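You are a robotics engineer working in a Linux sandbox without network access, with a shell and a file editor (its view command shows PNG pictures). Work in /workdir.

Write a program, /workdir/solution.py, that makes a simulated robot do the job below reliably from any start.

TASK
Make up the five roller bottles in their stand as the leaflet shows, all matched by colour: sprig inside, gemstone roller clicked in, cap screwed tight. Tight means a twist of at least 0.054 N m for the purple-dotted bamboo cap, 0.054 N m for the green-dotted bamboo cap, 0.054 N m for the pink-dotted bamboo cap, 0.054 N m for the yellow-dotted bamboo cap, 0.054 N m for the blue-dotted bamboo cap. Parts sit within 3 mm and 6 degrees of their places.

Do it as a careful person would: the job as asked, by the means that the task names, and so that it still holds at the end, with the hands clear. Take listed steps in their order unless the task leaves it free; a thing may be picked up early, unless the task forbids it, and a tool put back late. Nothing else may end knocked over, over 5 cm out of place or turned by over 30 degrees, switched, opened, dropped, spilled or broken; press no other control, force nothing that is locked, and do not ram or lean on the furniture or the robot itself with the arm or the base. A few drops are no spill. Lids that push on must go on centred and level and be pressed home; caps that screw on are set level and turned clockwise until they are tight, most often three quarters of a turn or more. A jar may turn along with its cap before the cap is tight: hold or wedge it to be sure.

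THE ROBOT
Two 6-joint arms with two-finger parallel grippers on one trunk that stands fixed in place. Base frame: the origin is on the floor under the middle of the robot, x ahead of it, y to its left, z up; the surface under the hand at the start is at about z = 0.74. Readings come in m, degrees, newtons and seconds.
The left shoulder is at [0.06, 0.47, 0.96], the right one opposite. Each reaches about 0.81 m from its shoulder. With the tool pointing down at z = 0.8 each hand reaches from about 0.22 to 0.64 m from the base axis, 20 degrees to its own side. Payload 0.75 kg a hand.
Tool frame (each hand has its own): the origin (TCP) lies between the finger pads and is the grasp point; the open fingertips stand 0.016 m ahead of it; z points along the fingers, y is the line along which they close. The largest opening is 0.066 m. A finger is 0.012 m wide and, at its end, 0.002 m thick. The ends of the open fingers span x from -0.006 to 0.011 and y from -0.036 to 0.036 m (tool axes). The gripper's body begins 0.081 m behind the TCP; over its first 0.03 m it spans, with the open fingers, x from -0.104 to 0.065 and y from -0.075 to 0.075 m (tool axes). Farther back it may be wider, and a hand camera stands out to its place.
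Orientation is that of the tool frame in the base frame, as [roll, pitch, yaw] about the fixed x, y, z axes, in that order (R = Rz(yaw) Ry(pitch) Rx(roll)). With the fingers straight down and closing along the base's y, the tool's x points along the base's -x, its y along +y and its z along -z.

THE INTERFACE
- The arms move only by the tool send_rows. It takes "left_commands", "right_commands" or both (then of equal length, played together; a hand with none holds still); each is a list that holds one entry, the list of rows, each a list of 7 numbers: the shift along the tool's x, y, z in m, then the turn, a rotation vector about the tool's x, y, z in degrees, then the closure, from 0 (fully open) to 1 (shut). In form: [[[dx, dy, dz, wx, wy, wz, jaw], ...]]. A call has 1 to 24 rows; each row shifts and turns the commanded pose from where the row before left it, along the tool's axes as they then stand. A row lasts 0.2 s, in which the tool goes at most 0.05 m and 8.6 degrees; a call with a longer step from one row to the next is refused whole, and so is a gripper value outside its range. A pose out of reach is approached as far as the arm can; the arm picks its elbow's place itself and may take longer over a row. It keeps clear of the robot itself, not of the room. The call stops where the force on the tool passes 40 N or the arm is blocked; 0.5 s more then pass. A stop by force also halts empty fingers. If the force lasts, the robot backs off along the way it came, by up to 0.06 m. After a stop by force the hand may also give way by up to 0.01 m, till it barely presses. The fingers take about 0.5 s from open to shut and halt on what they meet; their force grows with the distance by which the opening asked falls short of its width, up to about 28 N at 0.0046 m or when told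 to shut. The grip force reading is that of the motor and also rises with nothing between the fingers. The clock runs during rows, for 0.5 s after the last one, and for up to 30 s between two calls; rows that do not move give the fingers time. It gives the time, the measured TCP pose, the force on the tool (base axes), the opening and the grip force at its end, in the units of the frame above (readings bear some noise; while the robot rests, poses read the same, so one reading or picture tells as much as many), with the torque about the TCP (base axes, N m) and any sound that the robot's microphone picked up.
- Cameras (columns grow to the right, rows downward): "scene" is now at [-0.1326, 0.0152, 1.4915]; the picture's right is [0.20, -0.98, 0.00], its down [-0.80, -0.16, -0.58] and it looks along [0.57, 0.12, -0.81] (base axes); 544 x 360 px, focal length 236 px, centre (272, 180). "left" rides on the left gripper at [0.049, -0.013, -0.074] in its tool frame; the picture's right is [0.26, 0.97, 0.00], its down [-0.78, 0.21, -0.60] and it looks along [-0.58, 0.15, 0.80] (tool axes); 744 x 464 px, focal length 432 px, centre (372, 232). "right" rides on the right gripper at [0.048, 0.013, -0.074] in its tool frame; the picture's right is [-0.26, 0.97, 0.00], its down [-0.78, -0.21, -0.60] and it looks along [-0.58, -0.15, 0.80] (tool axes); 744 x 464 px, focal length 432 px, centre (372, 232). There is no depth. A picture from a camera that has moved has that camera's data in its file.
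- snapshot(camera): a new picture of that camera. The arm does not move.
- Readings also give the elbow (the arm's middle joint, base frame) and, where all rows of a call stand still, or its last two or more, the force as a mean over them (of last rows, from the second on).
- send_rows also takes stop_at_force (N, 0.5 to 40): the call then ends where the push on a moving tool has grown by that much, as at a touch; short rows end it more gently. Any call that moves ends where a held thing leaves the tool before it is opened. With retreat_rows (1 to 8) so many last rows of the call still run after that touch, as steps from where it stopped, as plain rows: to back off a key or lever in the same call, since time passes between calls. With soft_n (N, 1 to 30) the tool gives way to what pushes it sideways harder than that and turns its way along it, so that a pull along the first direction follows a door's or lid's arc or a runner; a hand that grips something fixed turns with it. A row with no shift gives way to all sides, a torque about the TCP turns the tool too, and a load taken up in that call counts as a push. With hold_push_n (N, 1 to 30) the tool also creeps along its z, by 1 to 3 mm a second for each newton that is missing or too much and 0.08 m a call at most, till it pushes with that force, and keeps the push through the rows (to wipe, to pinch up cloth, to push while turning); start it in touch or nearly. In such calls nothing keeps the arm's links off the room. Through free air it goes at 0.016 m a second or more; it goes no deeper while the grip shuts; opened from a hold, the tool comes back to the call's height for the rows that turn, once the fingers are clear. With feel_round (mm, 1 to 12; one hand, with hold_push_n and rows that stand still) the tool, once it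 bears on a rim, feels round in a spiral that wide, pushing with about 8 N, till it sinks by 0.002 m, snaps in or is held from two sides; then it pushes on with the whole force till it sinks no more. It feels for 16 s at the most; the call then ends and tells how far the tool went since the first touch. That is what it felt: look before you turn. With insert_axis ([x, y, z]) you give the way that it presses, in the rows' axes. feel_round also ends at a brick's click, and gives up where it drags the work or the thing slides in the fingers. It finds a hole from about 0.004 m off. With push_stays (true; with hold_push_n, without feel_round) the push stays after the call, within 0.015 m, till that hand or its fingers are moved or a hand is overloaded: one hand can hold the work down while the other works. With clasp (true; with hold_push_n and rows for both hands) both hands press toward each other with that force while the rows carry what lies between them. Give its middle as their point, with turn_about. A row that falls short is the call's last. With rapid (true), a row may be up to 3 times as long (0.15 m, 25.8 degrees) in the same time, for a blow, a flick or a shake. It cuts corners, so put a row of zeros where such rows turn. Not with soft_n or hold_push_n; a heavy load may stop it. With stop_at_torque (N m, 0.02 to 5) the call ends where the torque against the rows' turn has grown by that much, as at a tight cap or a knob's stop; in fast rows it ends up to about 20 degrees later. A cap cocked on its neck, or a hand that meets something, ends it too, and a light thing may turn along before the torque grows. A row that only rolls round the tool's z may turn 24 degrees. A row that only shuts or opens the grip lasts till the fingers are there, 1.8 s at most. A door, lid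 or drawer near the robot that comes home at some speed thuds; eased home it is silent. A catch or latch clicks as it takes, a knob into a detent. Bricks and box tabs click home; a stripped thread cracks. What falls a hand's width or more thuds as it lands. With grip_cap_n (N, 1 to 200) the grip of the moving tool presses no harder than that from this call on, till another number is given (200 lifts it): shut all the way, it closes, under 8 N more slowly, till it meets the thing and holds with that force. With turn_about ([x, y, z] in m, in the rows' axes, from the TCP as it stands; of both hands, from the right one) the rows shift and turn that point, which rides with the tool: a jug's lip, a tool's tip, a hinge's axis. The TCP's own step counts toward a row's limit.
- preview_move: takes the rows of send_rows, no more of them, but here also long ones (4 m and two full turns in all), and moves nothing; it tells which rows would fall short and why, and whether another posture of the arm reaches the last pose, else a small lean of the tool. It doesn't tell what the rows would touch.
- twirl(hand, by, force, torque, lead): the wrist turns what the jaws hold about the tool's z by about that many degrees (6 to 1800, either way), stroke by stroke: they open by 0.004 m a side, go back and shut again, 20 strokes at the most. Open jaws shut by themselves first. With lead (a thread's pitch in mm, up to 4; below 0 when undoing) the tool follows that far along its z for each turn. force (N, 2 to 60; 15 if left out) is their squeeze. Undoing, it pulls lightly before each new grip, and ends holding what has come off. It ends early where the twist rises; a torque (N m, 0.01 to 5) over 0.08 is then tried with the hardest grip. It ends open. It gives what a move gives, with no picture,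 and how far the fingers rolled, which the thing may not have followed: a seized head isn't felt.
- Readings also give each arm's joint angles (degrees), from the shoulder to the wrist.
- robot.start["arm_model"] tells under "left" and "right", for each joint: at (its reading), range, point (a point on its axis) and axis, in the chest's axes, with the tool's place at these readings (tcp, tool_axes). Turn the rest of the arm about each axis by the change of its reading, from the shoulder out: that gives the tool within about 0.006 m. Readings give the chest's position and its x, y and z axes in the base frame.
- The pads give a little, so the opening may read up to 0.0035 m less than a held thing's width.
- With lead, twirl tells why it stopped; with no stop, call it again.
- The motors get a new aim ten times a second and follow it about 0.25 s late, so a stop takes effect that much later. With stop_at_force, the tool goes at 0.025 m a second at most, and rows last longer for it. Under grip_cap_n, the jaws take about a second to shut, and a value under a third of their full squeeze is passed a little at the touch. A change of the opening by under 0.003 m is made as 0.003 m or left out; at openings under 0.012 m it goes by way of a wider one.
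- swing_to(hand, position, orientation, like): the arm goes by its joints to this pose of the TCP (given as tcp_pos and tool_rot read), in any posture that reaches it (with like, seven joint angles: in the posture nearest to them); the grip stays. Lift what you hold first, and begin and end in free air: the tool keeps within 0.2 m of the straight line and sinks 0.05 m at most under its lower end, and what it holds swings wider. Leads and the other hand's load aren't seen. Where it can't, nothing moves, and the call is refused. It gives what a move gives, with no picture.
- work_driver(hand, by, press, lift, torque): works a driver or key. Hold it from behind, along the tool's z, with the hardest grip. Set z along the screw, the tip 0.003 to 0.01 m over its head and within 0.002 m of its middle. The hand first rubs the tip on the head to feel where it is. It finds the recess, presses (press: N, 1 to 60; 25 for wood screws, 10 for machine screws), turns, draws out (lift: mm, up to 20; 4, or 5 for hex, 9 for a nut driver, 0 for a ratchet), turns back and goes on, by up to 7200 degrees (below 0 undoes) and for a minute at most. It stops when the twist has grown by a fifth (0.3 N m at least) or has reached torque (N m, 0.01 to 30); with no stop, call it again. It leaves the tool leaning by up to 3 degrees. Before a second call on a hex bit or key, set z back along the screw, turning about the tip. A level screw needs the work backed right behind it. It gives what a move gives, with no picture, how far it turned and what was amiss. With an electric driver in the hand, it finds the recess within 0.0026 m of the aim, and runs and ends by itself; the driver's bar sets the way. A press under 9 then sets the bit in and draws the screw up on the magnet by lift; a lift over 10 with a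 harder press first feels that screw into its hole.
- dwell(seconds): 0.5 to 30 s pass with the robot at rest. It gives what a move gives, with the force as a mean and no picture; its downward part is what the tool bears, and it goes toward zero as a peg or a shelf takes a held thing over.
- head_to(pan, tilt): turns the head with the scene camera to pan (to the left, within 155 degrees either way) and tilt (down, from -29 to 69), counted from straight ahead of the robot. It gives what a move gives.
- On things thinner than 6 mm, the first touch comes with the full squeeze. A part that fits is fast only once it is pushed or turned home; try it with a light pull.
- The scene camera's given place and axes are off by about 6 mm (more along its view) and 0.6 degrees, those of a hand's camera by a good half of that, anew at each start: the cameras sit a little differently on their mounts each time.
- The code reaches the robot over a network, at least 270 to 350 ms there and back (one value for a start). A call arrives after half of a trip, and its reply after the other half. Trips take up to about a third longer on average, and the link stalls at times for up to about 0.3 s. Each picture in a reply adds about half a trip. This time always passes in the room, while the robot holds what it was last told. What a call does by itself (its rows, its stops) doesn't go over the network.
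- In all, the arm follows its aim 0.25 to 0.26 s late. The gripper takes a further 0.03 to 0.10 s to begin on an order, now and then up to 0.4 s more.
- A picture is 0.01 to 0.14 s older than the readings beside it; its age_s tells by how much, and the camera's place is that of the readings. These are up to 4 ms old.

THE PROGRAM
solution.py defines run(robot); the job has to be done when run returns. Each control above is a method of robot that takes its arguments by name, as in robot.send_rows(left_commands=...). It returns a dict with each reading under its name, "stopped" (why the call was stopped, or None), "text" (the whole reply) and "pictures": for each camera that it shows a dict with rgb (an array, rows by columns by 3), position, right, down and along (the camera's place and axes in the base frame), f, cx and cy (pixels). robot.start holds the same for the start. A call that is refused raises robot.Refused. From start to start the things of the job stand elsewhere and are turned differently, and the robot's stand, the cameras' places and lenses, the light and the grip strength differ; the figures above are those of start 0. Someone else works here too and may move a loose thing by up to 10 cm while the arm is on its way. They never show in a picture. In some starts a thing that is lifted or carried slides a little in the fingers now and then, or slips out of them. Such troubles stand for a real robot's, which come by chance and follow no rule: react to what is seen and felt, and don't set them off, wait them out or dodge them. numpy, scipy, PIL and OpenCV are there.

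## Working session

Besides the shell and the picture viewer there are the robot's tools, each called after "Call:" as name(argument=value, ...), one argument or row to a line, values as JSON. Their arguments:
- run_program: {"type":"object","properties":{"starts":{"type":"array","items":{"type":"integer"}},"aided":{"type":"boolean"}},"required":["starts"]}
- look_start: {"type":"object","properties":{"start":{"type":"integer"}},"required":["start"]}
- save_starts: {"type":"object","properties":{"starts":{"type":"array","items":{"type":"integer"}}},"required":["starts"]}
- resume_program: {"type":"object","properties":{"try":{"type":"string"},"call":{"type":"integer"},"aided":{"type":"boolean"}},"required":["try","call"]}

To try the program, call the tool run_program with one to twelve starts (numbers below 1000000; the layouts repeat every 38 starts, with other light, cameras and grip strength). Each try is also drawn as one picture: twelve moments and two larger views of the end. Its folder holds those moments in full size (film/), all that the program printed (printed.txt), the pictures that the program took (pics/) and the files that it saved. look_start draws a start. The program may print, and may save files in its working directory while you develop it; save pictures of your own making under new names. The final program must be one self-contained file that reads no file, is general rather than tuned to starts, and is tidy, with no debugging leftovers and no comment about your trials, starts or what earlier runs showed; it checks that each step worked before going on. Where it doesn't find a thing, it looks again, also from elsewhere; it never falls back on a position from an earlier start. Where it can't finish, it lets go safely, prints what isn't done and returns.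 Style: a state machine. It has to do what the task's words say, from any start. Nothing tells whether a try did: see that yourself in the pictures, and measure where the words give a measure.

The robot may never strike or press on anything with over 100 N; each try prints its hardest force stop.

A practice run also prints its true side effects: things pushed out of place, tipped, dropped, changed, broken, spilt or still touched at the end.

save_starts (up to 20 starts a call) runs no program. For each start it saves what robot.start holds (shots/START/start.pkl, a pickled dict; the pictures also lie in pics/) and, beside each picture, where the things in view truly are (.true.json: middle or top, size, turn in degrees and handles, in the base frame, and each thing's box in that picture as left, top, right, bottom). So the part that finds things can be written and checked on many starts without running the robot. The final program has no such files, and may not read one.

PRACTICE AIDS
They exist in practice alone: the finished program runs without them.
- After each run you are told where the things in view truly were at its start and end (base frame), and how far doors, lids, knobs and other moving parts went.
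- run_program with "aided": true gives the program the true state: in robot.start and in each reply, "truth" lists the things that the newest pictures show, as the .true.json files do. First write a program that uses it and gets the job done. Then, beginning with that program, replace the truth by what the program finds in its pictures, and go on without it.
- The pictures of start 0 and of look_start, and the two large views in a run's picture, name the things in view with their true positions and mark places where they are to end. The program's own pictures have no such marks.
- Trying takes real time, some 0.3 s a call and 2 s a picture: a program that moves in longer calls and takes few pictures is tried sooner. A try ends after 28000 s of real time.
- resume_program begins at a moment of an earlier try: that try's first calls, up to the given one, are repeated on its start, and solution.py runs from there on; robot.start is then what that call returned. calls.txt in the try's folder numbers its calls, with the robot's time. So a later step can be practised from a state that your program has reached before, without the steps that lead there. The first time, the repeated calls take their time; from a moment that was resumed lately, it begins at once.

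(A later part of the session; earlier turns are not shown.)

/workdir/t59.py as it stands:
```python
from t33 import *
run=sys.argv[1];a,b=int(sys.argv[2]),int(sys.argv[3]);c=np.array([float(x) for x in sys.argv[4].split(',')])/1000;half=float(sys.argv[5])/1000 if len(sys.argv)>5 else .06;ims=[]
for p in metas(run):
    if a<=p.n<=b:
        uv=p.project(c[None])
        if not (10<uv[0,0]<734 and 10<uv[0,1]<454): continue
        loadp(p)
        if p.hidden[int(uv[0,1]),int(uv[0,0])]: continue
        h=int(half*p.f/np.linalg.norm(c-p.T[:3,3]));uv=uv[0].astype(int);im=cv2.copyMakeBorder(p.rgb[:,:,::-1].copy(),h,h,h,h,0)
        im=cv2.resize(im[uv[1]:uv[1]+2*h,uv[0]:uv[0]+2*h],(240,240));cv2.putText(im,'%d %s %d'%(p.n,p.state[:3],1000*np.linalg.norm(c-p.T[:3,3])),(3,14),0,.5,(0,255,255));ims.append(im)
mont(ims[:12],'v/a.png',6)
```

Call:
run_program(
  starts=[29,32,34,35,37,10,1037,3004,3024,3025,3005,3023],
  aided=true,
)

```text
start 29: the program ran to its end; ended at 4086 s after 2303 calls; force stops 0; side effects: none; picture: runs/048_start29/film.png
truly, at the start (base frame, m): lavender roller bottle middle [0.444, 0.326, 0.793], turned -154.0 degrees; lavender sprig middle [0.4, 0.279, 0.78], turned -90.0 degrees; rosemary roller bottle middle [0.565, 0.392, 0.784], turned -50.0 degrees; rosemary sprig middle [0.4, 0.171, 0.78], turned -90.0 degrees; heather roller bottle middle [0.603, 0.199, 0.793], turned -153.0 degrees; heather sprig middle [0.4, 0.243, 0.78], turned -90.0 degrees; goldenrod roller bottle middle [0.443, 0.206, 0.793], turned 169.0 degrees; goldenrod sprig middle [0.4, 0.315, 0.78], turned -90.0 degrees; cornflower roller bottle middle [0.551, 0.262, 0.793], turned 163.0 degrees; cornflower sprig middle [0.4, 0.207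, 0.78], turned -90.0 degrees; amethyst roller ball middle [0.313, 0.028, 0.747], turned 174.0 degrees; purple-dotted bamboo cap middle [0.659, -0.134, 0.752], turned 176.0 degrees; jade roller ball middle [0.438, -0.253, 0.756], turned -105.0 degrees; green-dotted bamboo cap middle [0.545, -0.197, 0.761], turned 60.0 degrees; rose quartz roller ball middle [0.31, -0.191, 0.747], turned 135.0 degrees; pink-dotted bamboo cap middle [0.493, -0.231, 0.761], turned 55.0 degrees
truly, at the end (base frame, m): lavender roller bottle middle [0.523, 0.128, 0.799], turned -50.0 degrees; heather roller bottle middle [0.52, 0.038, 0.799], turned 134.0 degrees; heather sprig middle [0.52, 0.039, 0.79], turned -25.0 degrees; goldenrod roller bottle middle [0.52, -0.008, 0.799], turned -137.0 degrees; goldenrod sprig middle [0.519, -0.008, 0.79], turned -39.0 degrees; cornflower roller bottle middle [0.518, -0.054, 0.799], turned 164.0 degrees; cornflower sprig middle [0.518, -0.054, 0.789], turned -20.0 degrees; purple-dotted bamboo cap middle [0.659, -0.134, 0.752], turned 176.0 degrees; green-dotted bamboo cap middle [0.521, 0.083, 0.846], turned 38.0 degrees; pink-dotted bamboo cap middle [0.52, 0.038, 0.846], turned -154.0 degrees; yellow-dotted bamboo cap middle [0.52, -0.008, 0.846], turned -12.0 degrees; blue-dotted bamboo cap middle [0.518, -0.054, 0.846], turned -52.0 degrees; candle cup middle [0.58, 0.495, 0.766], turned -90.0 degrees; cream candle middle [0.57, 0.648, 0.799], turned -90.0 degrees; drip dish middle [0.58, 0.57, 0.756], turned -90.0 degrees
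plan (a cap): there is no way to take it
pick (green cap): it isn't where it was
plan (a cap): there is no way to take it
plan (a cap): there is no way to take it
plan (a cap): there is no way to take it
plan (a cap): there is no way to take it
plan (a cap): there is no way to take it
plan (a cap): there is no way to take it
plan (a cap): there is no way to take it
Not done: the purple cap isn't screwed tight.

start 32: the program ran to its end; ended at 3232 s after 1977 calls; force stops 0; side effects: none; picture: runs/048_start32/film.png
truly, at the start (base frame, m): lavender roller bottle middle [0.514, 0.318, 0.793], turned 152.0 degrees; rosemary roller bottle middle [0.606, 0.351, 0.793], turned 77.0 degrees; heather roller bottle middle [0.6, 0.168, 0.793], turned -29.0 degrees; goldenrod roller bottle middle [0.445, 0.236, 0.793], turned -131.0 degrees; cornflower roller bottle middle [0.6, 0.263, 0.793], turned -33.0 degrees; amethyst roller ball middle [0.406, -0.037, 0.756], turned -174.0 degrees; purple-dotted bamboo cap middle [0.573, -0.13, 0.76], turned 60.0 degrees; green-dotted bamboo cap middle [0.584, -0.255, 0.761], turned 46.0 degrees; rose quartz roller ball middle [0.397, -0.334, 0.747], turned -49.0 degrees; pink-dotted bamboo cap middle [0.526, -0.245, 0.761], turned 44.0 degrees; citrine roller ball middle [0.441, 0.127, 0.756], turned 16.0 degrees; yellow-dotted bamboo cap middle [0.57, -0.185, 0.764], turned -90.0 degrees; lapis roller ball middle [0.566, -0.298, 0.747], turned 174.0 degrees; blue-dotted bamboo cap middle [0.517, -0.19, 0.761], turned 49.0 degrees; blue work board middle [0.475, 0.035, 0.753], turned -90.0 degrees; roller bottle stand middle [0.515, 0.035, 0.763], turned -90.0 degrees
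truly, at the end (base frame, m): lavender roller bottle middle [0.518, 0.128, 0.799], turned 97.0 degrees; rosemary roller bottle middle [0.518, 0.082, 0.799], turned 14.0 degrees; rosemary sprig middle [0.517, 0.083, 0.79], turned 87.0 degrees; heather roller bottle middle [0.518, 0.037, 0.799], turned -82.0 degrees; heather sprig middle [0.518, 0.037, 0.789], turned 2.0 degrees; goldenrod roller bottle middle [0.517, -0.008, 0.799], turned 43.0 degrees; goldenrod sprig middle [0.518, -0.011, 0.79], turned -33.0 degrees; cornflower roller bottle middle [0.517, -0.055, 0.799], turned -170.0 degrees; cornflower sprig middle [0.518, -0.054, 0.789], turned -25.0 degrees; purple-dotted bamboo cap middle [0.518, 0.128, 0.846], turned -105.0 degrees; green-dotted bamboo cap middle [0.518, 0.082, 0.846], turned -104.0 degrees; pink-dotted bamboo cap middle [0.518, 0.037, 0.846], turned -108.0 degrees; yellow-dotted bamboo cap middle [0.517, -0.008, 0.846], turned 93.0 degrees; blue-dotted bamboo cap middle [0.517, -0.055, 0.846], turned -20.0 degrees; candle cup middle [0.58, 0.495, 0.766], turned -90.0 degrees; cream candle middle [0.57, 0.648, 0.799], turned -90.0 degrees
pick (green roller): the fingers didn't get round the part
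pick (green roller): the fingers didn't get hold of it
All five bottles are made up.

start 34: the program ran to its end; ended at 3581 s after 2089 calls; force stops 0; side effects: none; picture: runs/048_start34/film.png
truly, at the start (base frame, m): lavender roller bottle middle [0.48, 0.435, 0.784], turned 101.0 degrees; lavender sprig middle [0.4, 0.279, 0.78], turned -90.0 degrees; rosemary roller bottle middle [0.578, 0.396, 0.784], turned 95.0 degrees; rosemary sprig middle [0.4, 0.171, 0.78], turned -90.0 degrees; heather roller bottle middle [0.589, 0.21, 0.793], turned 24.0 degrees; heather sprig middle [0.4, 0.243, 0.78], turned -90.0 degrees; goldenrod roller bottle middle [0.491, 0.238, 0.793], turned -6.0 degrees; goldenrod sprig middle [0.4, 0.315, 0.78], turned -90.0 degrees; cornflower roller bottle middle [0.555, 0.254, 0.793], turned 123.0 degrees; cornflower sprig middle [0.4, 0.207, 0.78], turned -90.0 degrees; purple-dotted bamboo cap middle [0.579, -0.125, 0.761], turned -124.0 degrees; jade roller ball middle [0.362, -0.185, 0.756], turned 99.0 degrees; green-dotted bamboo cap middle [0.565, -0.24, 0.764], turned -90.0 degrees; rose quartz roller ball middle [0.363, -0.268, 0.756], turned 162.0 degrees; pink-dotted bamboo cap middle [0.475, -0.196, 0.761], turned 105.0 degrees; citrine roller ball middle [0.638, -0.187, 0.747], turned -18.0 degrees
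truly, at the end (base frame, m): rosemary roller bottle middle [0.518, 0.081, 0.799], turned -102.0 degrees; heather roller bottle middle [0.518, 0.036, 0.799], turned -31.0 degrees; heather sprig middle [0.518, 0.036, 0.789], turned 120.0 degrees; goldenrod roller bottle middle [0.517, -0.011, 0.799], turned 164.0 degrees; goldenrod sprig middle [0.515, -0.008, 0.79], turned 54.0 degrees; cornflower roller bottle middle [0.517, -0.056, 0.799], turned 155.0 degrees; cornflower sprig middle [0.514, -0.054, 0.79], turned 112.0 degrees; purple-dotted bamboo cap middle [0.519, 0.127, 0.846], turned -24.0 degrees; green-dotted bamboo cap middle [0.518, 0.081, 0.846], turned -75.0 degrees; pink-dotted bamboo cap middle [0.518, 0.036, 0.846], turned -54.0 degrees; yellow-dotted bamboo cap middle [0.517, -0.011, 0.846], turned -30.0 degrees; blue-dotted bamboo cap middle [0.517, -0.056, 0.846], turned 9.0 degrees; candle cup middle [0.58, 0.495, 0.766], turned -90.0 degrees; cream candle middle [0.57, 0.648, 0.799], turned -90.0 degrees; drip dish middle [0.58, 0.57, 0.756], turned -90.0 degrees; green candle middle [0.57, 0.693, 0.799], turned -90.0 degrees
insert (pink roller): stopped in row 6 (right hand): the held thing left the tool; the commanded pose is now the measured one
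insert (purple roller): stopped in row 8 (left hand): the held thing left the tool; the commanded pose is now the measured one
All five bottles are made up.

start 35: the program ran to its end; ended at 2728 s after 1720 calls; force stops 0; side effects: none; picture: runs/048_start35/film.png
truly, at the start (base frame, m): lavender roller bottle middle [0.451, 0.407, 0.784], turned -15.0 degrees; lavender sprig middle [0.4, 0.279, 0.78], turned -90.0 degrees; rosemary roller bottle middle [0.559, 0.341, 0.793], turned -70.0 degrees; rosemary sprig middle [0.4, 0.171, 0.78], turned -90.0 degrees; heather roller bottle middle [0.56, 0.2, 0.793], turned -88.0 degrees; heather sprig middle [0.4, 0.243, 0.78], turned -90.0 degrees; goldenrod roller bottle middle [0.451, 0.255, 0.793], turned -128.0 degrees; goldenrod sprig middle [0.4, 0.315, 0.78], turned -90.0 degrees; cornflower roller bottle middle [0.605, 0.27, 0.793], turned -98.0 degrees; cornflower sprig middle [0.4, 0.207, 0.78], turned -90.0 degrees; amethyst roller ball middle [0.4, 0.093, 0.756], turned 119.0 degrees; purple-dotted bamboo cap middle [0.56, -0.13, 0.764], turned -90.0 degrees; jade roller ball middle [0.512, -0.338, 0.747], turned -2.0 degrees; green-dotted bamboo cap middle [0.565, -0.24, 0.764], turned -90.0 degrees; rose quartz roller ball middle [0.437, -0.281, 0.756], turned 162.0 degrees; pink-dotted bamboo cap middle [0.495, -0.215, 0.764], turned -90.0 degrees
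truly, at the end (base frame, m): heather roller bottle middle [0.518, 0.036, 0.799], turned -142.0 degrees; heather sprig middle [0.517, 0.037, 0.79], turned -27.0 degrees; goldenrod roller bottle middle [0.517, -0.009, 0.799], turned -80.0 degrees; goldenrod sprig middle [0.518, -0.011, 0.79], turned -20.0 degrees; cornflower roller bottle middle [0.518, -0.055, 0.799], turned 133.0 degrees; cornflower sprig middle [0.518, -0.055, 0.79], turned -10.0 degrees; purple-dotted bamboo cap middle [0.519, 0.128, 0.846], turned -171.0 degrees; green-dotted bamboo cap middle [0.518, 0.082, 0.846], turned -75.0 degrees; pink-dotted bamboo cap middle [0.518, 0.036, 0.846], turned -54.0 degrees; yellow-dotted bamboo cap middle [0.517, -0.009, 0.846], turned -25.0 degrees; blue-dotted bamboo cap middle [0.518, -0.055, 0.846], turned 34.0 degrees; candle cup middle [0.58, 0.495, 0.766], turned -90.0 degrees; cream candle middle [0.57, 0.648, 0.799], turned -90.0 degrees; drip dish middle [0.58, 0.57, 0.756], turned -90.0 degrees
pick (purple sprig): the fingers didn't get hold of it
All five bottles are made up.

start 37: the program ran to its end; ended at 3167 s after 1842 calls; force stops 0; side effects: none; picture: runs/048_start37/film.png
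truly, at the start (base frame, m): lavender roller bottle middle [0.441, 0.31, 0.793], turned -107.0 degrees; rosemary roller bottle middle [0.515, 0.36, 0.793], turned -99.0 degrees; heather roller bottle middle [0.546, 0.174, 0.793], turned 27.0 degrees; goldenrod roller bottle middle [0.464, 0.266, 0.793], turned -157.0 degrees; cornflower roller bottle middle [0.52, 0.305, 0.793], turned -66.0 degrees; amethyst roller ball middle [0.416, -0.106, 0.756], turned 82.0 degrees; purple-dotted bamboo cap middle [0.53, -0.055, 0.761], turned 84.0 degrees; jade roller ball middle [0.347, 0.009, 0.756], turned -122.0 degrees; green-dotted bamboo cap middle [0.516, -0.176, 0.761], turned -14.0 degrees; rose quartz roller ball middle [0.382, -0.229, 0.756], turned -92.0 degrees; pink-dotted bamboo cap middle [0.48, -0.262, 0.752], turned -167.0 degrees; citrine roller ball middle [0.599, -0.067, 0.747], turned -157.0 degrees; yellow-dotted bamboo cap middle [0.52, -0.135, 0.764], turned -90.0 degrees; blue-dotted bamboo cap middle [0.457, -0.119, 0.761], turned 146.0 degrees; roller bottle stand middle [0.465, 0.085, 0.763], turned -90.0 degrees; blue work board middle [0.425, 0.085, 0.753], turned -90.0 degrees
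truly, at the end (base frame, m): lavender roller bottle middle [0.468, 0.18, 0.799], turned -46.0 degrees; rosemary roller bottle middle [0.468, 0.133, 0.799], turned -168.0 degrees; rosemary sprig middle [0.468, 0.133, 0.789], turned 41.0 degrees; heather roller bottle middle [0.467, 0.087, 0.799], turned -44.0 degrees; heather sprig middle [0.467, 0.088, 0.79], turned -15.0 degrees; goldenrod roller bottle middle [0.467, 0.042, 0.799], turned -107.0 degrees; goldenrod sprig middle [0.465, 0.041, 0.79], turned -30.0 degrees; cornflower roller bottle middle [0.467, -0.004, 0.799], turned -171.0 degrees; cornflower sprig middle [0.467, -0.004, 0.789], turned 52.0 degrees; purple-dotted bamboo cap middle [0.468, 0.18, 0.846], turned -104.0 degrees; green-dotted bamboo cap middle [0.468, 0.133, 0.846], turned -165.0 degrees; pink-dotted bamboo cap middle [0.467, 0.087, 0.846], turned 31.0 degrees; yellow-dotted bamboo cap middle [0.467, 0.042, 0.846], turned 80.0 degrees; blue-dotted bamboo cap middle [0.467, -0.004, 0.846], turned -41.0 degrees; candle cup middle [0.53, 0.545, 0.766], turned -90.0 degrees; drip dish middle [0.53, 0.62, 0.756], turned -90.0 degrees
pick (blue roller): it isn't where it was
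pick (blue roller): the fingers didn't get hold of it
All five bottles are made up.

start 10: the program ran to its end; ended at 4005 s after 2266 calls; force stops 0; side effects: none; picture: runs/048_start10/film.png
truly, at the start (base frame, m): lavender roller bottle middle [0.462, 0.314, 0.793], turned 164.0 degrees; rosemary roller bottle middle [0.582, 0.405, 0.752], turned -178.0 degrees; heather roller bottle middle [0.61, 0.154, 0.793], turned 153.0 degrees; goldenrod roller bottle middle [0.483, 0.202, 0.793], turned 109.0 degrees; cornflower roller bottle middle [0.57, 0.255, 0.793], turned -66.0 degrees; amethyst roller ball middle [0.375, -0.016, 0.756], turned -141.0 degrees; purple-dotted bamboo cap middle [0.56, -0.13, 0.764], turned -90.0 degrees; jade roller ball middle [0.375, -0.268, 0.756], turned -150.0 degrees; green-dotted bamboo cap middle [0.57, -0.304, 0.751], turned -105.0 degrees; rose quartz roller ball middle [0.3, -0.145, 0.747], turned -127.0 degrees; pink-dotted bamboo cap middle [0.458, -0.195, 0.761], turned 25.0 degrees; yellow-dotted bamboo cap middle [0.605, -0.149, 0.76], turned -56.0 degrees; blue-dotted bamboo cap middle [0.487, -0.115, 0.761], turned -6.0 degrees; blue work board middle [0.475, 0.035, 0.753], turned -90.0 degrees; roller bottle stand middle [0.515, 0.035, 0.763], turned -90.0 degrees; candle cup middle [0.58, 0.495, 0.766], turned -90.0 degrees
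truly, at the end (base frame, m): lavender roller bottle middle [0.515, 0.127, 0.799], turned -24.0 degrees; lavender sprig middle [0.515, 0.127, 0.789], turned -157.0 degrees; rosemary roller bottle middle [0.514, 0.081, 0.799], turned 163.0 degrees; rosemary sprig middle [0.514, 0.082, 0.79], turned 111.0 degrees; heather roller bottle middle [0.515, 0.036, 0.799], turned 94.0 degrees; heather sprig middle [0.514, 0.036, 0.789], turned -78.0 degrees; goldenrod roller bottle middle [0.514, -0.009, 0.799], turned -81.0 degrees; goldenrod sprig middle [0.513, -0.007, 0.79], turned 3.0 degrees; cornflower roller bottle middle [0.514, -0.055, 0.799], turned -78.0 degrees; cornflower sprig middle [0.513, -0.057, 0.79], turned 96.0 degrees; purple-dotted bamboo cap middle [0.515, 0.127, 0.846], turned -49.0 degrees; green-dotted bamboo cap middle [0.514, 0.081, 0.846], turned 40.0 degrees; pink-dotted bamboo cap middle [0.515, 0.036, 0.846], turned -40.0 degrees; yellow-dotted bamboo cap middle [0.514, -0.009, 0.846], turned 5.0 degrees; blue-dotted bamboo cap middle [0.514, -0.055, 0.846], turned -42.0 degrees; candle cup middle [0.58, 0.495, 0.766], turned -90.0 degrees
insert (green bottle): stopped in row 4 (left hand): the held thing left the tool; the commanded pose is now the measured one
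insert (yellow sprig): it slipped out of the fingers
pick (yellow roller): it isn't where it was
All five bottles are made up.

start 1037: the program ran to its end; ended at 3135 s after 1892 calls; force stops 0; side effects: none; picture: runs/048_start1037/film.png
truly, at the start (base frame, m): lavender roller bottle middle [0.489, 0.402, 0.793], turned -8.0 degrees; lavender sprig middle [0.4, 0.379, 0.78], turned -90.0 degrees; rosemary roller bottle middle [0.582, 0.427, 0.793], turned 83.0 degrees; rosemary sprig middle [0.4, 0.271, 0.78], turned -90.0 degrees; heather roller bottle middle [0.582, 0.27, 0.793], turned 45.0 degrees; heather sprig middle [0.4, 0.343, 0.78], turned -90.0 degrees; goldenrod roller bottle middle [0.528, 0.304, 0.793], turned 130.0 degrees; goldenrod sprig middle [0.4, 0.415, 0.78], turned -90.0 degrees; cornflower roller bottle middle [0.611, 0.379, 0.793], turned -57.0 degrees; cornflower sprig middle [0.4, 0.307, 0.78], turned -90.0 degrees; amethyst roller ball middle [0.451, 0.172, 0.756], turned -102.0 degrees; purple-dotted bamboo cap middle [0.587, -0.027, 0.761], turned -45.0 degrees; jade roller ball middle [0.439, -0.134, 0.756], turned -91.0 degrees; green-dotted bamboo cap middle [0.549, -0.232, 0.752], turned -178.0 degrees; rose quartz roller ball middle [0.533, -0.083, 0.756], turned -74.0 degrees; pink-dotted bamboo cap middle [0.493, -0.201, 0.752], turned -91.0 degrees
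truly, at the end (base frame, m): lavender roller bottle middle [0.52, 0.227, 0.799], turned 162.0 degrees; lavender sprig middle [0.521, 0.228, 0.79], turned 83.0 degrees; rosemary roller bottle middle [0.52, 0.181, 0.799], turned 2.0 degrees; rosemary sprig middle [0.522, 0.183, 0.79], turned 178.0 degrees; heather roller bottle middle [0.519, 0.135, 0.799], turned -25.0 degrees; heather sprig middle [0.519, 0.135, 0.789], turned 88.0 degrees; goldenrod roller bottle middle [0.518, 0.089, 0.799], turned 45.0 degrees; goldenrod sprig middle [0.518, 0.089, 0.789], turned 18.0 degrees; cornflower roller bottle middle [0.518, 0.044, 0.799], turned -120.0 degrees; cornflower sprig middle [0.518, 0.044, 0.789], turned 55.0 degrees; purple-dotted bamboo cap middle [0.52, 0.227, 0.846], turned -176.0 degrees; green-dotted bamboo cap middle [0.52, 0.181, 0.846], turned -156.0 degrees; pink-dotted bamboo cap middle [0.519, 0.135, 0.846], turned -129.0 degrees; yellow-dotted bamboo cap middle [0.518, 0.089, 0.846], turned -55.0 degrees; blue-dotted bamboo cap middle [0.518, 0.044, 0.846], turned -22.0 degrees; candle cup middle [0.58, 0.595, 0.766], turned -90.0 degrees
pick (blue roller): the fingers didn't get round the part
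pick (blue roller): the fingers didn't get round the part
All five bottles are made up.

start 3004: the program ran to its end; ended at 2995 s after 1777 calls; force stops 0; side effects: none; picture: runs/048_start3004/film.png
truly, at the start (base frame, m): lavender roller bottle middle [0.344, 0.287, 0.793], turned 69.0 degrees; rosemary roller bottle middle [0.475, 0.414, 0.752], turned -180.0 degrees; heather roller bottle middle [0.475, 0.137, 0.793], turned 163.0 degrees; goldenrod roller bottle middle [0.412, 0.244, 0.793], turned -1.0 degrees; cornflower roller bottle middle [0.485, 0.297, 0.793], turned -61.0 degrees; purple-dotted bamboo cap middle [0.436, -0.143, 0.76], turned 73.0 degrees; jade roller ball middle [0.499, -0.214, 0.756], turned 13.0 degrees; green-dotted bamboo cap middle [0.501, -0.282, 0.76], turned -34.0 degrees; rose quartz roller ball middle [0.531, -0.106, 0.747], turned 107.0 degrees; pink-dotted bamboo cap middle [0.395, -0.215, 0.764], turned -90.0 degrees; citrine roller ball middle [0.378, -0.271, 0.756], turned -120.0 degrees; yellow-dotted bamboo cap middle [0.436, -0.186, 0.761], turned 157.0 degrees; lapis roller ball middle [0.359, -0.11, 0.756], turned -25.0 degrees; blue-dotted bamboo cap middle [0.373, -0.164, 0.761], turned -178.0 degrees; roller bottle stand middle [0.415, 0.035, 0.763], turned -90.0 degrees; blue work board middle [0.375, 0.035, 0.753], turned -90.0 degrees
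truly, at the end (base frame, m): lavender roller bottle middle [0.415, 0.128, 0.799], turned 132.0 degrees; lavender sprig middle [0.418, 0.128, 0.79], turned -26.0 degrees; rosemary roller bottle middle [0.415, 0.082, 0.799], turned -44.0 degrees; rosemary sprig middle [0.415, 0.083, 0.789], turned 95.0 degrees; heather roller bottle middle [0.415, 0.036, 0.799], turned 76.0 degrees; heather sprig middle [0.415, 0.036, 0.789], turned -17.0 degrees; goldenrod roller bottle middle [0.415, -0.01, 0.799], turned 12.0 degrees; goldenrod sprig middle [0.415, -0.008, 0.79], turned -86.0 degrees; cornflower roller bottle middle [0.415, -0.057, 0.799], turned -78.0 degrees; cornflower sprig middle [0.415, -0.057, 0.789], turned -46.0 degrees; purple-dotted bamboo cap middle [0.415, 0.128, 0.846], turned 158.0 degrees; green-dotted bamboo cap middle [0.415, 0.082, 0.846], turned -11.0 degrees; pink-dotted bamboo cap middle [0.415, 0.036, 0.846], turned -110.0 degrees; yellow-dotted bamboo cap middle [0.415, -0.01, 0.846], turned -33.0 degrees; blue-dotted bamboo cap middle [0.415, -0.057, 0.846], turned 18.0 degrees; candle cup middle [0.48, 0.495, 0.766], turned -90.0 degrees
All five bottles are made up.

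start 3024: the program ran to its end; ended at 2789 s after 1770 calls; force stops 0; side effects: none; picture: runs/048_start3024/film.png
truly, at the start (base frame, m): lavender roller bottle middle [0.453, 0.351, 0.793], turned 41.0 degrees; rosemary roller bottle middle [0.522, 0.409, 0.784], turned -152.0 degrees; heather roller bottle middle [0.616, 0.198, 0.751], turned -90.0 degrees; goldenrod roller bottle middle [0.384, 0.263, 0.793], turned -23.0 degrees; cornflower roller bottle middle [0.546, 0.276, 0.793], turned 140.0 degrees; purple-dotted bamboo cap middle [0.502, -0.117, 0.76], turned 23.0 degrees; green-dotted bamboo cap middle [0.515, -0.24, 0.764], turned -90.0 degrees; rose quartz roller ball middle [0.287, -0.249, 0.756], turned 130.0 degrees; pink-dotted bamboo cap middle [0.467, -0.223, 0.761], turned 77.0 degrees; yellow-dotted bamboo cap middle [0.55, -0.198, 0.761], turned -20.0 degrees; blue-dotted bamboo cap middle [0.44, -0.155, 0.764], turned -90.0 degrees; roller bottle stand middle [0.465, 0.035, 0.763], turned -90.0 degrees; blue work board middle [0.425, 0.035, 0.753], turned -90.0 degrees; candle cup middle [0.53, 0.495, 0.766], turned -90.0 degrees; candle cup middle [0.61, 0.495, 0.766], turned -90.0 degrees; drip dish middle [0.53, 0.57, 0.756], turned -90.0 degrees
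truly, at the end (base frame, m): lavender roller bottle middle [0.467, 0.126, 0.799], turned -164.0 degrees; lavender sprig middle [0.468, 0.127, 0.79], turned 175.0 degrees; rosemary roller bottle middle [0.469, 0.079, 0.799], turned -2.0 degrees; rosemary sprig middle [0.468, 0.081, 0.79], turned 133.0 degrees; heather roller bottle middle [0.468, 0.033, 0.799], turned -48.0 degrees; heather sprig middle [0.468, 0.034, 0.789], turned 79.0 degrees; goldenrod roller bottle middle [0.468, -0.012, 0.799], turned 133.0 degrees; goldenrod sprig middle [0.467, -0.013, 0.79], turned 59.0 degrees; cornflower roller bottle middle [0.469, -0.058, 0.799], turned -20.0 degrees; cornflower sprig middle [0.469, -0.058, 0.79], turned 70.0 degrees; purple-dotted bamboo cap middle [0.467, 0.126, 0.846], turned -165.0 degrees; green-dotted bamboo cap middle [0.469, 0.079, 0.846], turned -55.0 degrees; pink-dotted bamboo cap middle [0.469, 0.033, 0.846], turned -16.0 degrees; yellow-dotted bamboo cap middle [0.468, -0.012, 0.846], turned -13.0 degrees; blue-dotted bamboo cap middle [0.469, -0.058, 0.846], turned -74.0 degrees; candle cup middle [0.53, 0.495, 0.766], turned -90.0 degrees
All five bottles are made up.

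start 3025: the program ran to its end; ended at 3251 s after 1955 calls; force stops 0; side effects: none; picture: runs/048_start3025/film.png
truly, at the start (base frame, m): lavender roller bottle middle [0.451, 0.286, 0.793], turned 1.0 degrees; lavender sprig middle [0.4, 0.279, 0.78], turned -90.0 degrees; rosemary roller bottle middle [0.544, 0.308, 0.793], turned -51.0 degrees; rosemary sprig middle [0.4, 0.171, 0.78], turned -90.0 degrees; heather roller bottle middle [0.579, 0.113, 0.793], turned 48.0 degrees; heather sprig middle [0.4, 0.243, 0.78], turned -90.0 degrees; goldenrod roller bottle middle [0.479, 0.243, 0.793], turned 42.0 degrees; goldenrod sprig middle [0.4, 0.315, 0.78], turned -90.0 degrees; cornflower roller bottle middle [0.649, 0.231, 0.777], turned -125.0 degrees; cornflower sprig middle [0.4, 0.207, 0.78], turned -90.0 degrees; amethyst roller ball middle [0.446, -0.108, 0.756], turned 42.0 degrees; purple-dotted bamboo cap middle [0.533, -0.123, 0.761], turned -14.0 degrees; jade roller ball middle [0.311, -0.177, 0.747], turned -41.0 degrees; green-dotted bamboo cap middle [0.54, -0.283, 0.76], turned 121.0 degrees; pink-dotted bamboo cap middle [0.417, -0.276, 0.761], turned 97.0 degrees; citrine roller ball middle [0.361, -0.048, 0.756], turned -130.0 degrees
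truly, at the end (base frame, m): lavender roller bottle middle [0.52, 0.126, 0.799], turned 46.0 degrees; heather roller bottle middle [0.52, 0.035, 0.799], turned -13.0 degrees; heather sprig middle [0.521, 0.033, 0.79], turned -28.0 degrees; goldenrod roller bottle middle [0.521, -0.01, 0.799], turned -139.0 degrees; goldenrod sprig middle [0.521, -0.011, 0.789], turned 18.0 degrees; cornflower roller bottle middle [0.521, -0.057, 0.799], turned 132.0 degrees; cornflower sprig middle [0.521, -0.056, 0.789], turned 5.0 degrees; purple-dotted bamboo cap middle [0.52, 0.126, 0.846], turned -157.0 degrees; green-dotted bamboo cap middle [0.522, 0.082, 0.846], turned -176.0 degrees; pink-dotted bamboo cap middle [0.52, 0.035, 0.846], turned -116.0 degrees; yellow-dotted bamboo cap middle [0.521, -0.01, 0.846], turned 0.0 degrees; blue-dotted bamboo cap middle [0.521, -0.057, 0.846], turned -16.0 degrees; candle cup middle [0.58, 0.495, 0.766], turned -90.0 degrees; cream candle middle [0.57, 0.648, 0.799], turned -90.0 degrees; drip dish middle [0.58, 0.57, 0.756], turned -90.0 degrees
insert (purple sprig): it slipped out of the fingers
All five bottles are made up.

start 3005: the program ran to its end; ended at 3156 s after 1839 calls; force stops 0; side effects: none; picture: runs/048_start3005/film.png
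truly, at the start (base frame, m): lavender roller bottle middle [0.442, 0.253, 0.793], turned 170.0 degrees; lavender sprig middle [0.4, 0.179, 0.78], turned -90.0 degrees; rosemary roller bottle middle [0.559, 0.224, 0.793], turned -109.0 degrees; rosemary sprig middle [0.4, 0.071, 0.78], turned -90.0 degrees; heather roller bottle middle [0.607, 0.097, 0.793], turned 148.0 degrees; heather sprig middle [0.4, 0.143, 0.78], turned -90.0 degrees; goldenrod roller bottle middle [0.443, 0.119, 0.793], turned -111.0 degrees; goldenrod sprig middle [0.4, 0.215, 0.78], turned -90.0 degrees; cornflower roller bottle middle [0.598, 0.144, 0.793], turned -45.0 degrees; cornflower sprig middle [0.4, 0.107, 0.78], turned -90.0 degrees; purple-dotted bamboo cap middle [0.58, -0.22, 0.76], turned 27.0 degrees; green-dotted bamboo cap middle [0.552, -0.322, 0.761], turned 6.0 degrees; rose quartz roller ball middle [0.662, -0.306, 0.747], turned -45.0 degrees; pink-dotted bamboo cap middle [0.501, -0.358, 0.761], turned -59.0 degrees; citrine roller ball middle [0.368, 0.048, 0.756], turned 131.0 degrees; yellow-dotted bamboo cap middle [0.588, -0.268, 0.761], turned -9.0 degrees
truly, at the end (base frame, m): lavender roller bottle middle [0.517, 0.025, 0.799], turned -135.0 degrees; lavender sprig middle [0.517, 0.023, 0.79], turned -116.0 degrees; rosemary roller bottle middle [0.515, -0.02, 0.799], turned -109.0 degrees; rosemary sprig middle [0.515, -0.02, 0.789], turned 154.0 degrees; heather roller bottle middle [0.515, -0.067, 0.799], turned 104.0 degrees; goldenrod roller bottle middle [0.515, -0.112, 0.799], turned 105.0 degrees; goldenrod sprig middle [0.516, -0.112, 0.79], turned -86.0 degrees; cornflower roller bottle middle [0.515, -0.159, 0.799], turned -138.0 degrees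; cornflower sprig middle [0.517, -0.16, 0.79], turned 176.0 degrees; purple-dotted bamboo cap middle [0.517, 0.025, 0.846], turned -92.0 degrees; green-dotted bamboo cap middle [0.515, -0.02, 0.846], turned -54.0 degrees; rose quartz roller ball middle [0.515, -0.067, 0.846], turned -131.0 degrees; pink-dotted bamboo cap middle [0.515, -0.067, 0.846], turned 42.0 degrees; citrine roller ball middle [0.515, -0.112, 0.846], turned -135.0 degrees; yellow-dotted bamboo cap middle [0.515, -0.112, 0.846], turned -26.0 degrees; blue-dotted bamboo cap middle [0.515, -0.159, 0.846], turned 17.0 degrees
All five bottles are made up.

start 3023: the program ran to its end; ended at 3066 s after 1795 calls; force stops 0; side effects: none; picture: runs/048_start3023/film.png
truly, at the start (base frame, m): lavender roller bottle middle [0.51, 0.417, 0.784], turned -10.0 degrees; lavender sprig middle [0.4, 0.279, 0.78], turned -90.0 degrees; rosemary roller bottle middle [0.586, 0.305, 0.793], turned -95.0 degrees; rosemary sprig middle [0.4, 0.171, 0.78], turned -90.0 degrees; heather roller bottle middle [0.592, 0.176, 0.793], turned -116.0 degrees; heather sprig middle [0.4, 0.243, 0.78], turned -90.0 degrees; goldenrod roller bottle middle [0.481, 0.208, 0.793], turned 103.0 degrees; goldenrod sprig middle [0.4, 0.315, 0.78], turned -90.0 degrees; cornflower roller bottle middle [0.57, 0.255, 0.793], turned -66.0 degrees; cornflower sprig middle [0.4, 0.207, 0.78], turned -90.0 degrees; purple-dotted bamboo cap middle [0.595, -0.132, 0.761], turned -69.0 degrees; jade roller ball middle [0.395, -0.007, 0.756], turned -158.0 degrees; green-dotted bamboo cap middle [0.565, -0.24, 0.764], turned -90.0 degrees; rose quartz roller ball middle [0.457, 0.069, 0.756], turned -92.0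 degrees; pink-dotted bamboo cap middle [0.46, -0.175, 0.761], turned -13.0 degrees; citrine roller ball middle [0.347, -0.098, 0.756], turned 142.0 degrees
truly, at the end (base frame, m): lavender roller bottle middle [0.515, 0.129, 0.799], turned 16.0 degrees; lavender sprig middle [0.515, 0.13, 0.79], turned -81.0 degrees; rosemary roller bottle middle [0.515, 0.083, 0.799], turned -162.0 degrees; rosemary sprig middle [0.514, 0.081, 0.79], turned -86.0 degrees; heather roller bottle middle [0.515, 0.037, 0.799], turned -165.0 degrees; heather sprig middle [0.517, 0.037, 0.79], turned 92.0 degrees; goldenrod roller bottle middle [0.517, -0.007, 0.799], turned 134.0 degrees; goldenrod sprig middle [0.517, -0.009, 0.79], turned -28.0 degrees; cornflower roller bottle middle [0.517, -0.054, 0.799], turned -49.0 degrees; cornflower sprig middle [0.517, -0.054, 0.789], turned -34.0 degrees; purple-dotted bamboo cap middle [0.515, 0.129, 0.846], turned -158.0 degrees; green-dotted bamboo cap middle [0.515, 0.083, 0.846], turned -114.0 degrees; pink-dotted bamboo cap middle [0.515, 0.037, 0.846], turned -22.0 degrees; yellow-dotted bamboo cap middle [0.517, -0.007, 0.846], turned -28.0 degrees; blue-dotted bamboo cap middle [0.517, -0.054, 0.846], turned 4.0 degrees; candle cup middle [0.58, 0.495, 0.766], turned -90.0 degrees
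pick (purple roller): it isn't where it was
All five bottles are made up.
```

```bash
cd /workdir; grep "a cap\|purple cap" runs/048_start29/log.txt | grep -v MOVED | head -12 | cut -c1-170; python t59.py 048_start29 0 1150 184,-169,3 70
```

```text
63   seen a cap [70.1 -231.3 11.5] [ 8.7 -4.9  0. ] m 0.73  err [0.1 0.7 -0.5] tilt 90 green-
63   seen a cap [18.8 -266.3 11.5] [ 8.1 -5.8  0. ] m 0.67  err [0.8 -0.3 -0.5] tilt 90 pink-d
63   seen a cap [184.0 -168.6 2.5] [ 0.6 10.   0. ] m 0.65  err [-0.0 0.4 -0.5] tilt 90 purple
63   seen a cap [-79.3 -254.4 23.5] [ 1.  -9.9  0. ] m 0.00  err [-97.3 11.6 11.5] tilt 90 pink-d
889 LOCATE a cap t=1442
896   seen a cap [69.1 -230.9 11.5] [-8.7  4.9  0. ] m 0.69  err [-0.9 1.1 -0.5] tilt 90 green-
899   seen a cap [69.5 -231.1 11.5] [-8.6  5.   0. ] m 0.74  err [-0.5 0.9 -0.5] tilt 90 green-
899 PLAN a cap t=1454
899 PICK a cap t=1455
903   seen a cap [69.5 -231.0 11.5] [-8.7  4.9  0. ] m 0.71  err [-0.5 1.0 -0.5] tilt 90 green-
903   seen a cap [69.4 -230.9 11.5] [-8.7  5.   0. ] m 0.69  err [-0.6 1.1 -0.5] tilt 90 green-
914 SET_DOWN a cap t=1470
```

View /workdir/v/a.png

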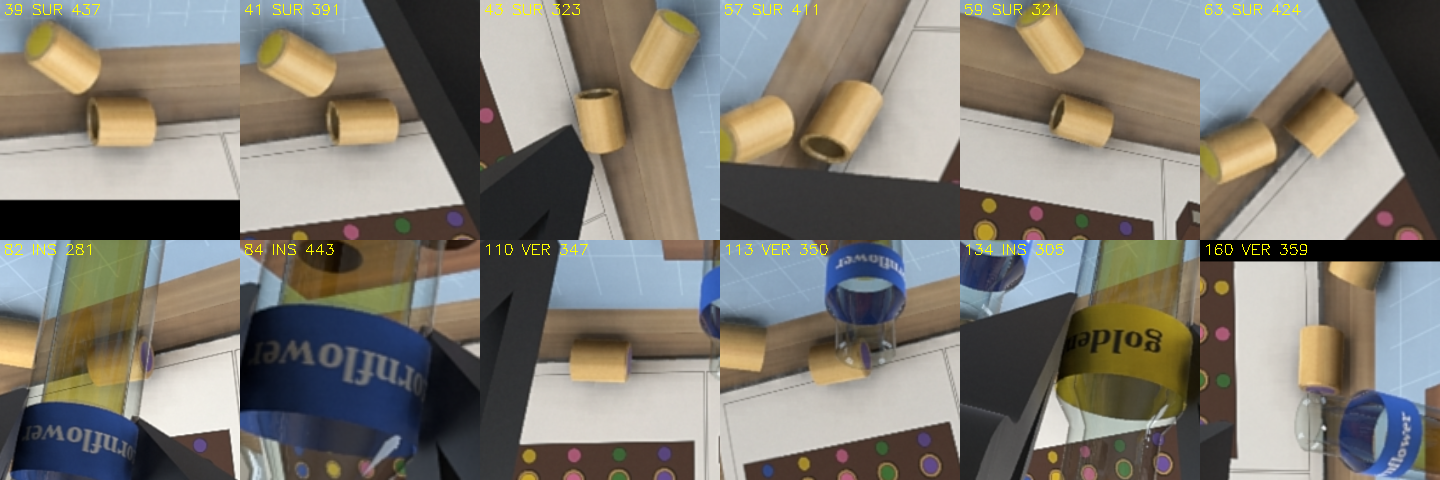

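```bash
cd /workdir; ls; wc -l src/*.py; cat b.sh; cat t61.py; cat t63.py; cat ck.py
```

```text
b.sh
cal.pkl
ck.py
deck.pkl
dev.py
ed.py
kin0.py
lg.sh
mock.py
mont.py
mv.py
pics
plot.py
runs
sh.py
shots
solution.py
src
src_031
src_045
src_046
src_047
start0
stats_.py
sv.py
t1.py
t10.py
t11.py
t12.py
t13.py
t14.py
t15.py
t16.py
t17.py
t2.py
t20.py
t21.py
t22.py
t23.py
t24.py
t25.py
t26.py
t27.py
t28.py
t29.py
t3.py
t30.py
t31.py
t32.py
t33.py
t34.py
t35.py
t36.py
t37.py
t4.py
t40.py
t41.py
t42.py
t43.py
t44.py
t45.py
t46.py
t47.py
t48.py
t49.py
t5.py
t50.py
t51.py
t52.py
t53.py
t54.py
t55.py
t56.py
t57.py
t58.py
t59.py
t6.py
t60.py
t61.py
t62.py
t63.py
t64.py
t65.py
t66.py
t67.py
t7.py
t8.py
t9.py
tg.py
two.sh
v
   100 src/a_kin.py
   254 src/b_board.py
   254 src/c_arm.py
    32 src/d_shape.py
   498 src/e_see.py
   334 src/f_plan.py
   267 src/g_move.py
   506 src/h_job.py
    48 src/x1.py
    24 src/x10.py
    11 src/x11.py
    28 src/x12.py
    18 src/x13.py
    26 src/x14.py
    26 src/x15.py
    16 src/x16.py
    29 src/x17.py
    26 src/x18.py
    44 src/x19.py
    67 src/x2.py
    22 src/x20.py
    25 src/x21.py
    27 src/x22.py
    39 src/x23.py
    34 src/x24.py
    33 src/x25.py
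    39 src/x26.py
    35 src/x27.py
    38 src/x28.py
    38 src/x29.py
    46 src/x3.py
     5 src/x30.py
    36 src/x4.py
    20 src/x5.py
    24 src/x6.py
    21 src/x7.py
    16 src/x8.py
    23 src/x9.py
   110 src/x_rig.py
    96 src/y_dev.py
  3335 total
#!/bin/bash
# dev build: b.sh [checkpoint]
cd /workdir; cat src/[a-h]_*.py src/y_dev.py > solution.py; if [ -n "$1" ]; then echo "RESUME='$1'" >> solution.py; else echo "RESUME=None" >> solution.py; fi
[ -n "$2" ] && cat $2 >> solution.py
python -m pyflakes solution.py 2>/dev/null | grep -v "redefinition\|unused" ; python -c "compile(open('solution.py').read(),'s','exec')"
from ck import *
j=ck_before('046_start1037',800);w=j.world
t=[t for t in w.loose if t.kind is SPRIG][0];print(t,t.centre,t.axis,j.failures)
for c,ax in (([-51.8,-71.9,3.2],[-8.7,-5,0]),([-50.3,-106.9,3.2],[0.1,10,0])):
    t.centre=np.array(c)/1000;t.axis=unit(ax);P=Planner(w,j.arms,t,[])
    for arm in j.arms:
        for g in P.fitting:
            r=reachable(arm,t,g);pk=P.picks(arm,g);f=P.fitting_hold(arm,g)
            if r: print(arm.side,g.lean,g.roll,'reach %.1f'%r[0].cost,r[0].q.round(),[round(x*1000,1) for x in P.room_now.for_hand(arm,r[0].T,0.016)],pk and '%.1f'%pk[0].cost,f and '%.1f'%f.cost)
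    d=P.direct();s=P.staged(P.all_picks()[:14]);print(d and d.cost,s and s.cost)
    p=P.plan(0);print('PLAN',p.cost,p.final,p.pick.grasp.lean,p.pick.grasp.shallow,p.pick.spin,p.put.grasp.point,p.goal.centre,p.goal.axis)
from ck import *
np.set_printoptions(precision=3,suppress=True)
def hs(h): return '%s%s%d/%d%+d q3=%d q5=%d'%(h.arm.side[0],'E' if h.grasp.ends else 'S' if h.grasp.shallow else '',h.grasp.lean,h.grasp.roll//180,h.spin,h.q[2],h.q[4])
for n in 66,300:
  j=ck_before('046_start23',n);w=j.world
  t=Thing(BOTTLE,'blue',np.array([174.56,195.59,28.99])/1000,[0.74,0.02,0.67]);w.loose.append(t)
  P=Planner(w,j.arms,t,[]);t0=time.time()
  print([(hs(h),round(h.cost,1),h.opening) for h in P.all_picks()[:8]])
  p=P.plan(0);print(p and (p.cost,hs(p.pick),hs(p.put),p.goal.centre,p.goal.axis,p.final),time.time()-t0)
  print(P.room_now.for_hand(p.pick.arm,p.pick.T,p.pick.opening))
from t33 import *
import __main__,enum,re,collections,itertools
exec(compile(open('/workdir/src/h_job.py').read(),'h','exec'))
def ck(path):
    G=globals()
    class U(pickle.Unpickler):
        def persistent_load(self,i): return None if i=='robot' else G[i[2:]]
        def find_class(self,m,n):
            return G[n] if n in G and m not in('numpy','collections','builtins') and not m.startswith('numpy') else super().find_class(m,n)
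    return U(open('/workdir/runs/'+path,'rb')).load()
def ck_before(run,n):
    ns=sorted(int(f.split('ck_')[1][:-4]) for f in glob.glob(f'/workdir/runs/{run}/ck_*.pkl'))
    return ck(f'{run}/ck_{max(k for k in ns if k<=n)}.pkl')[0]
```

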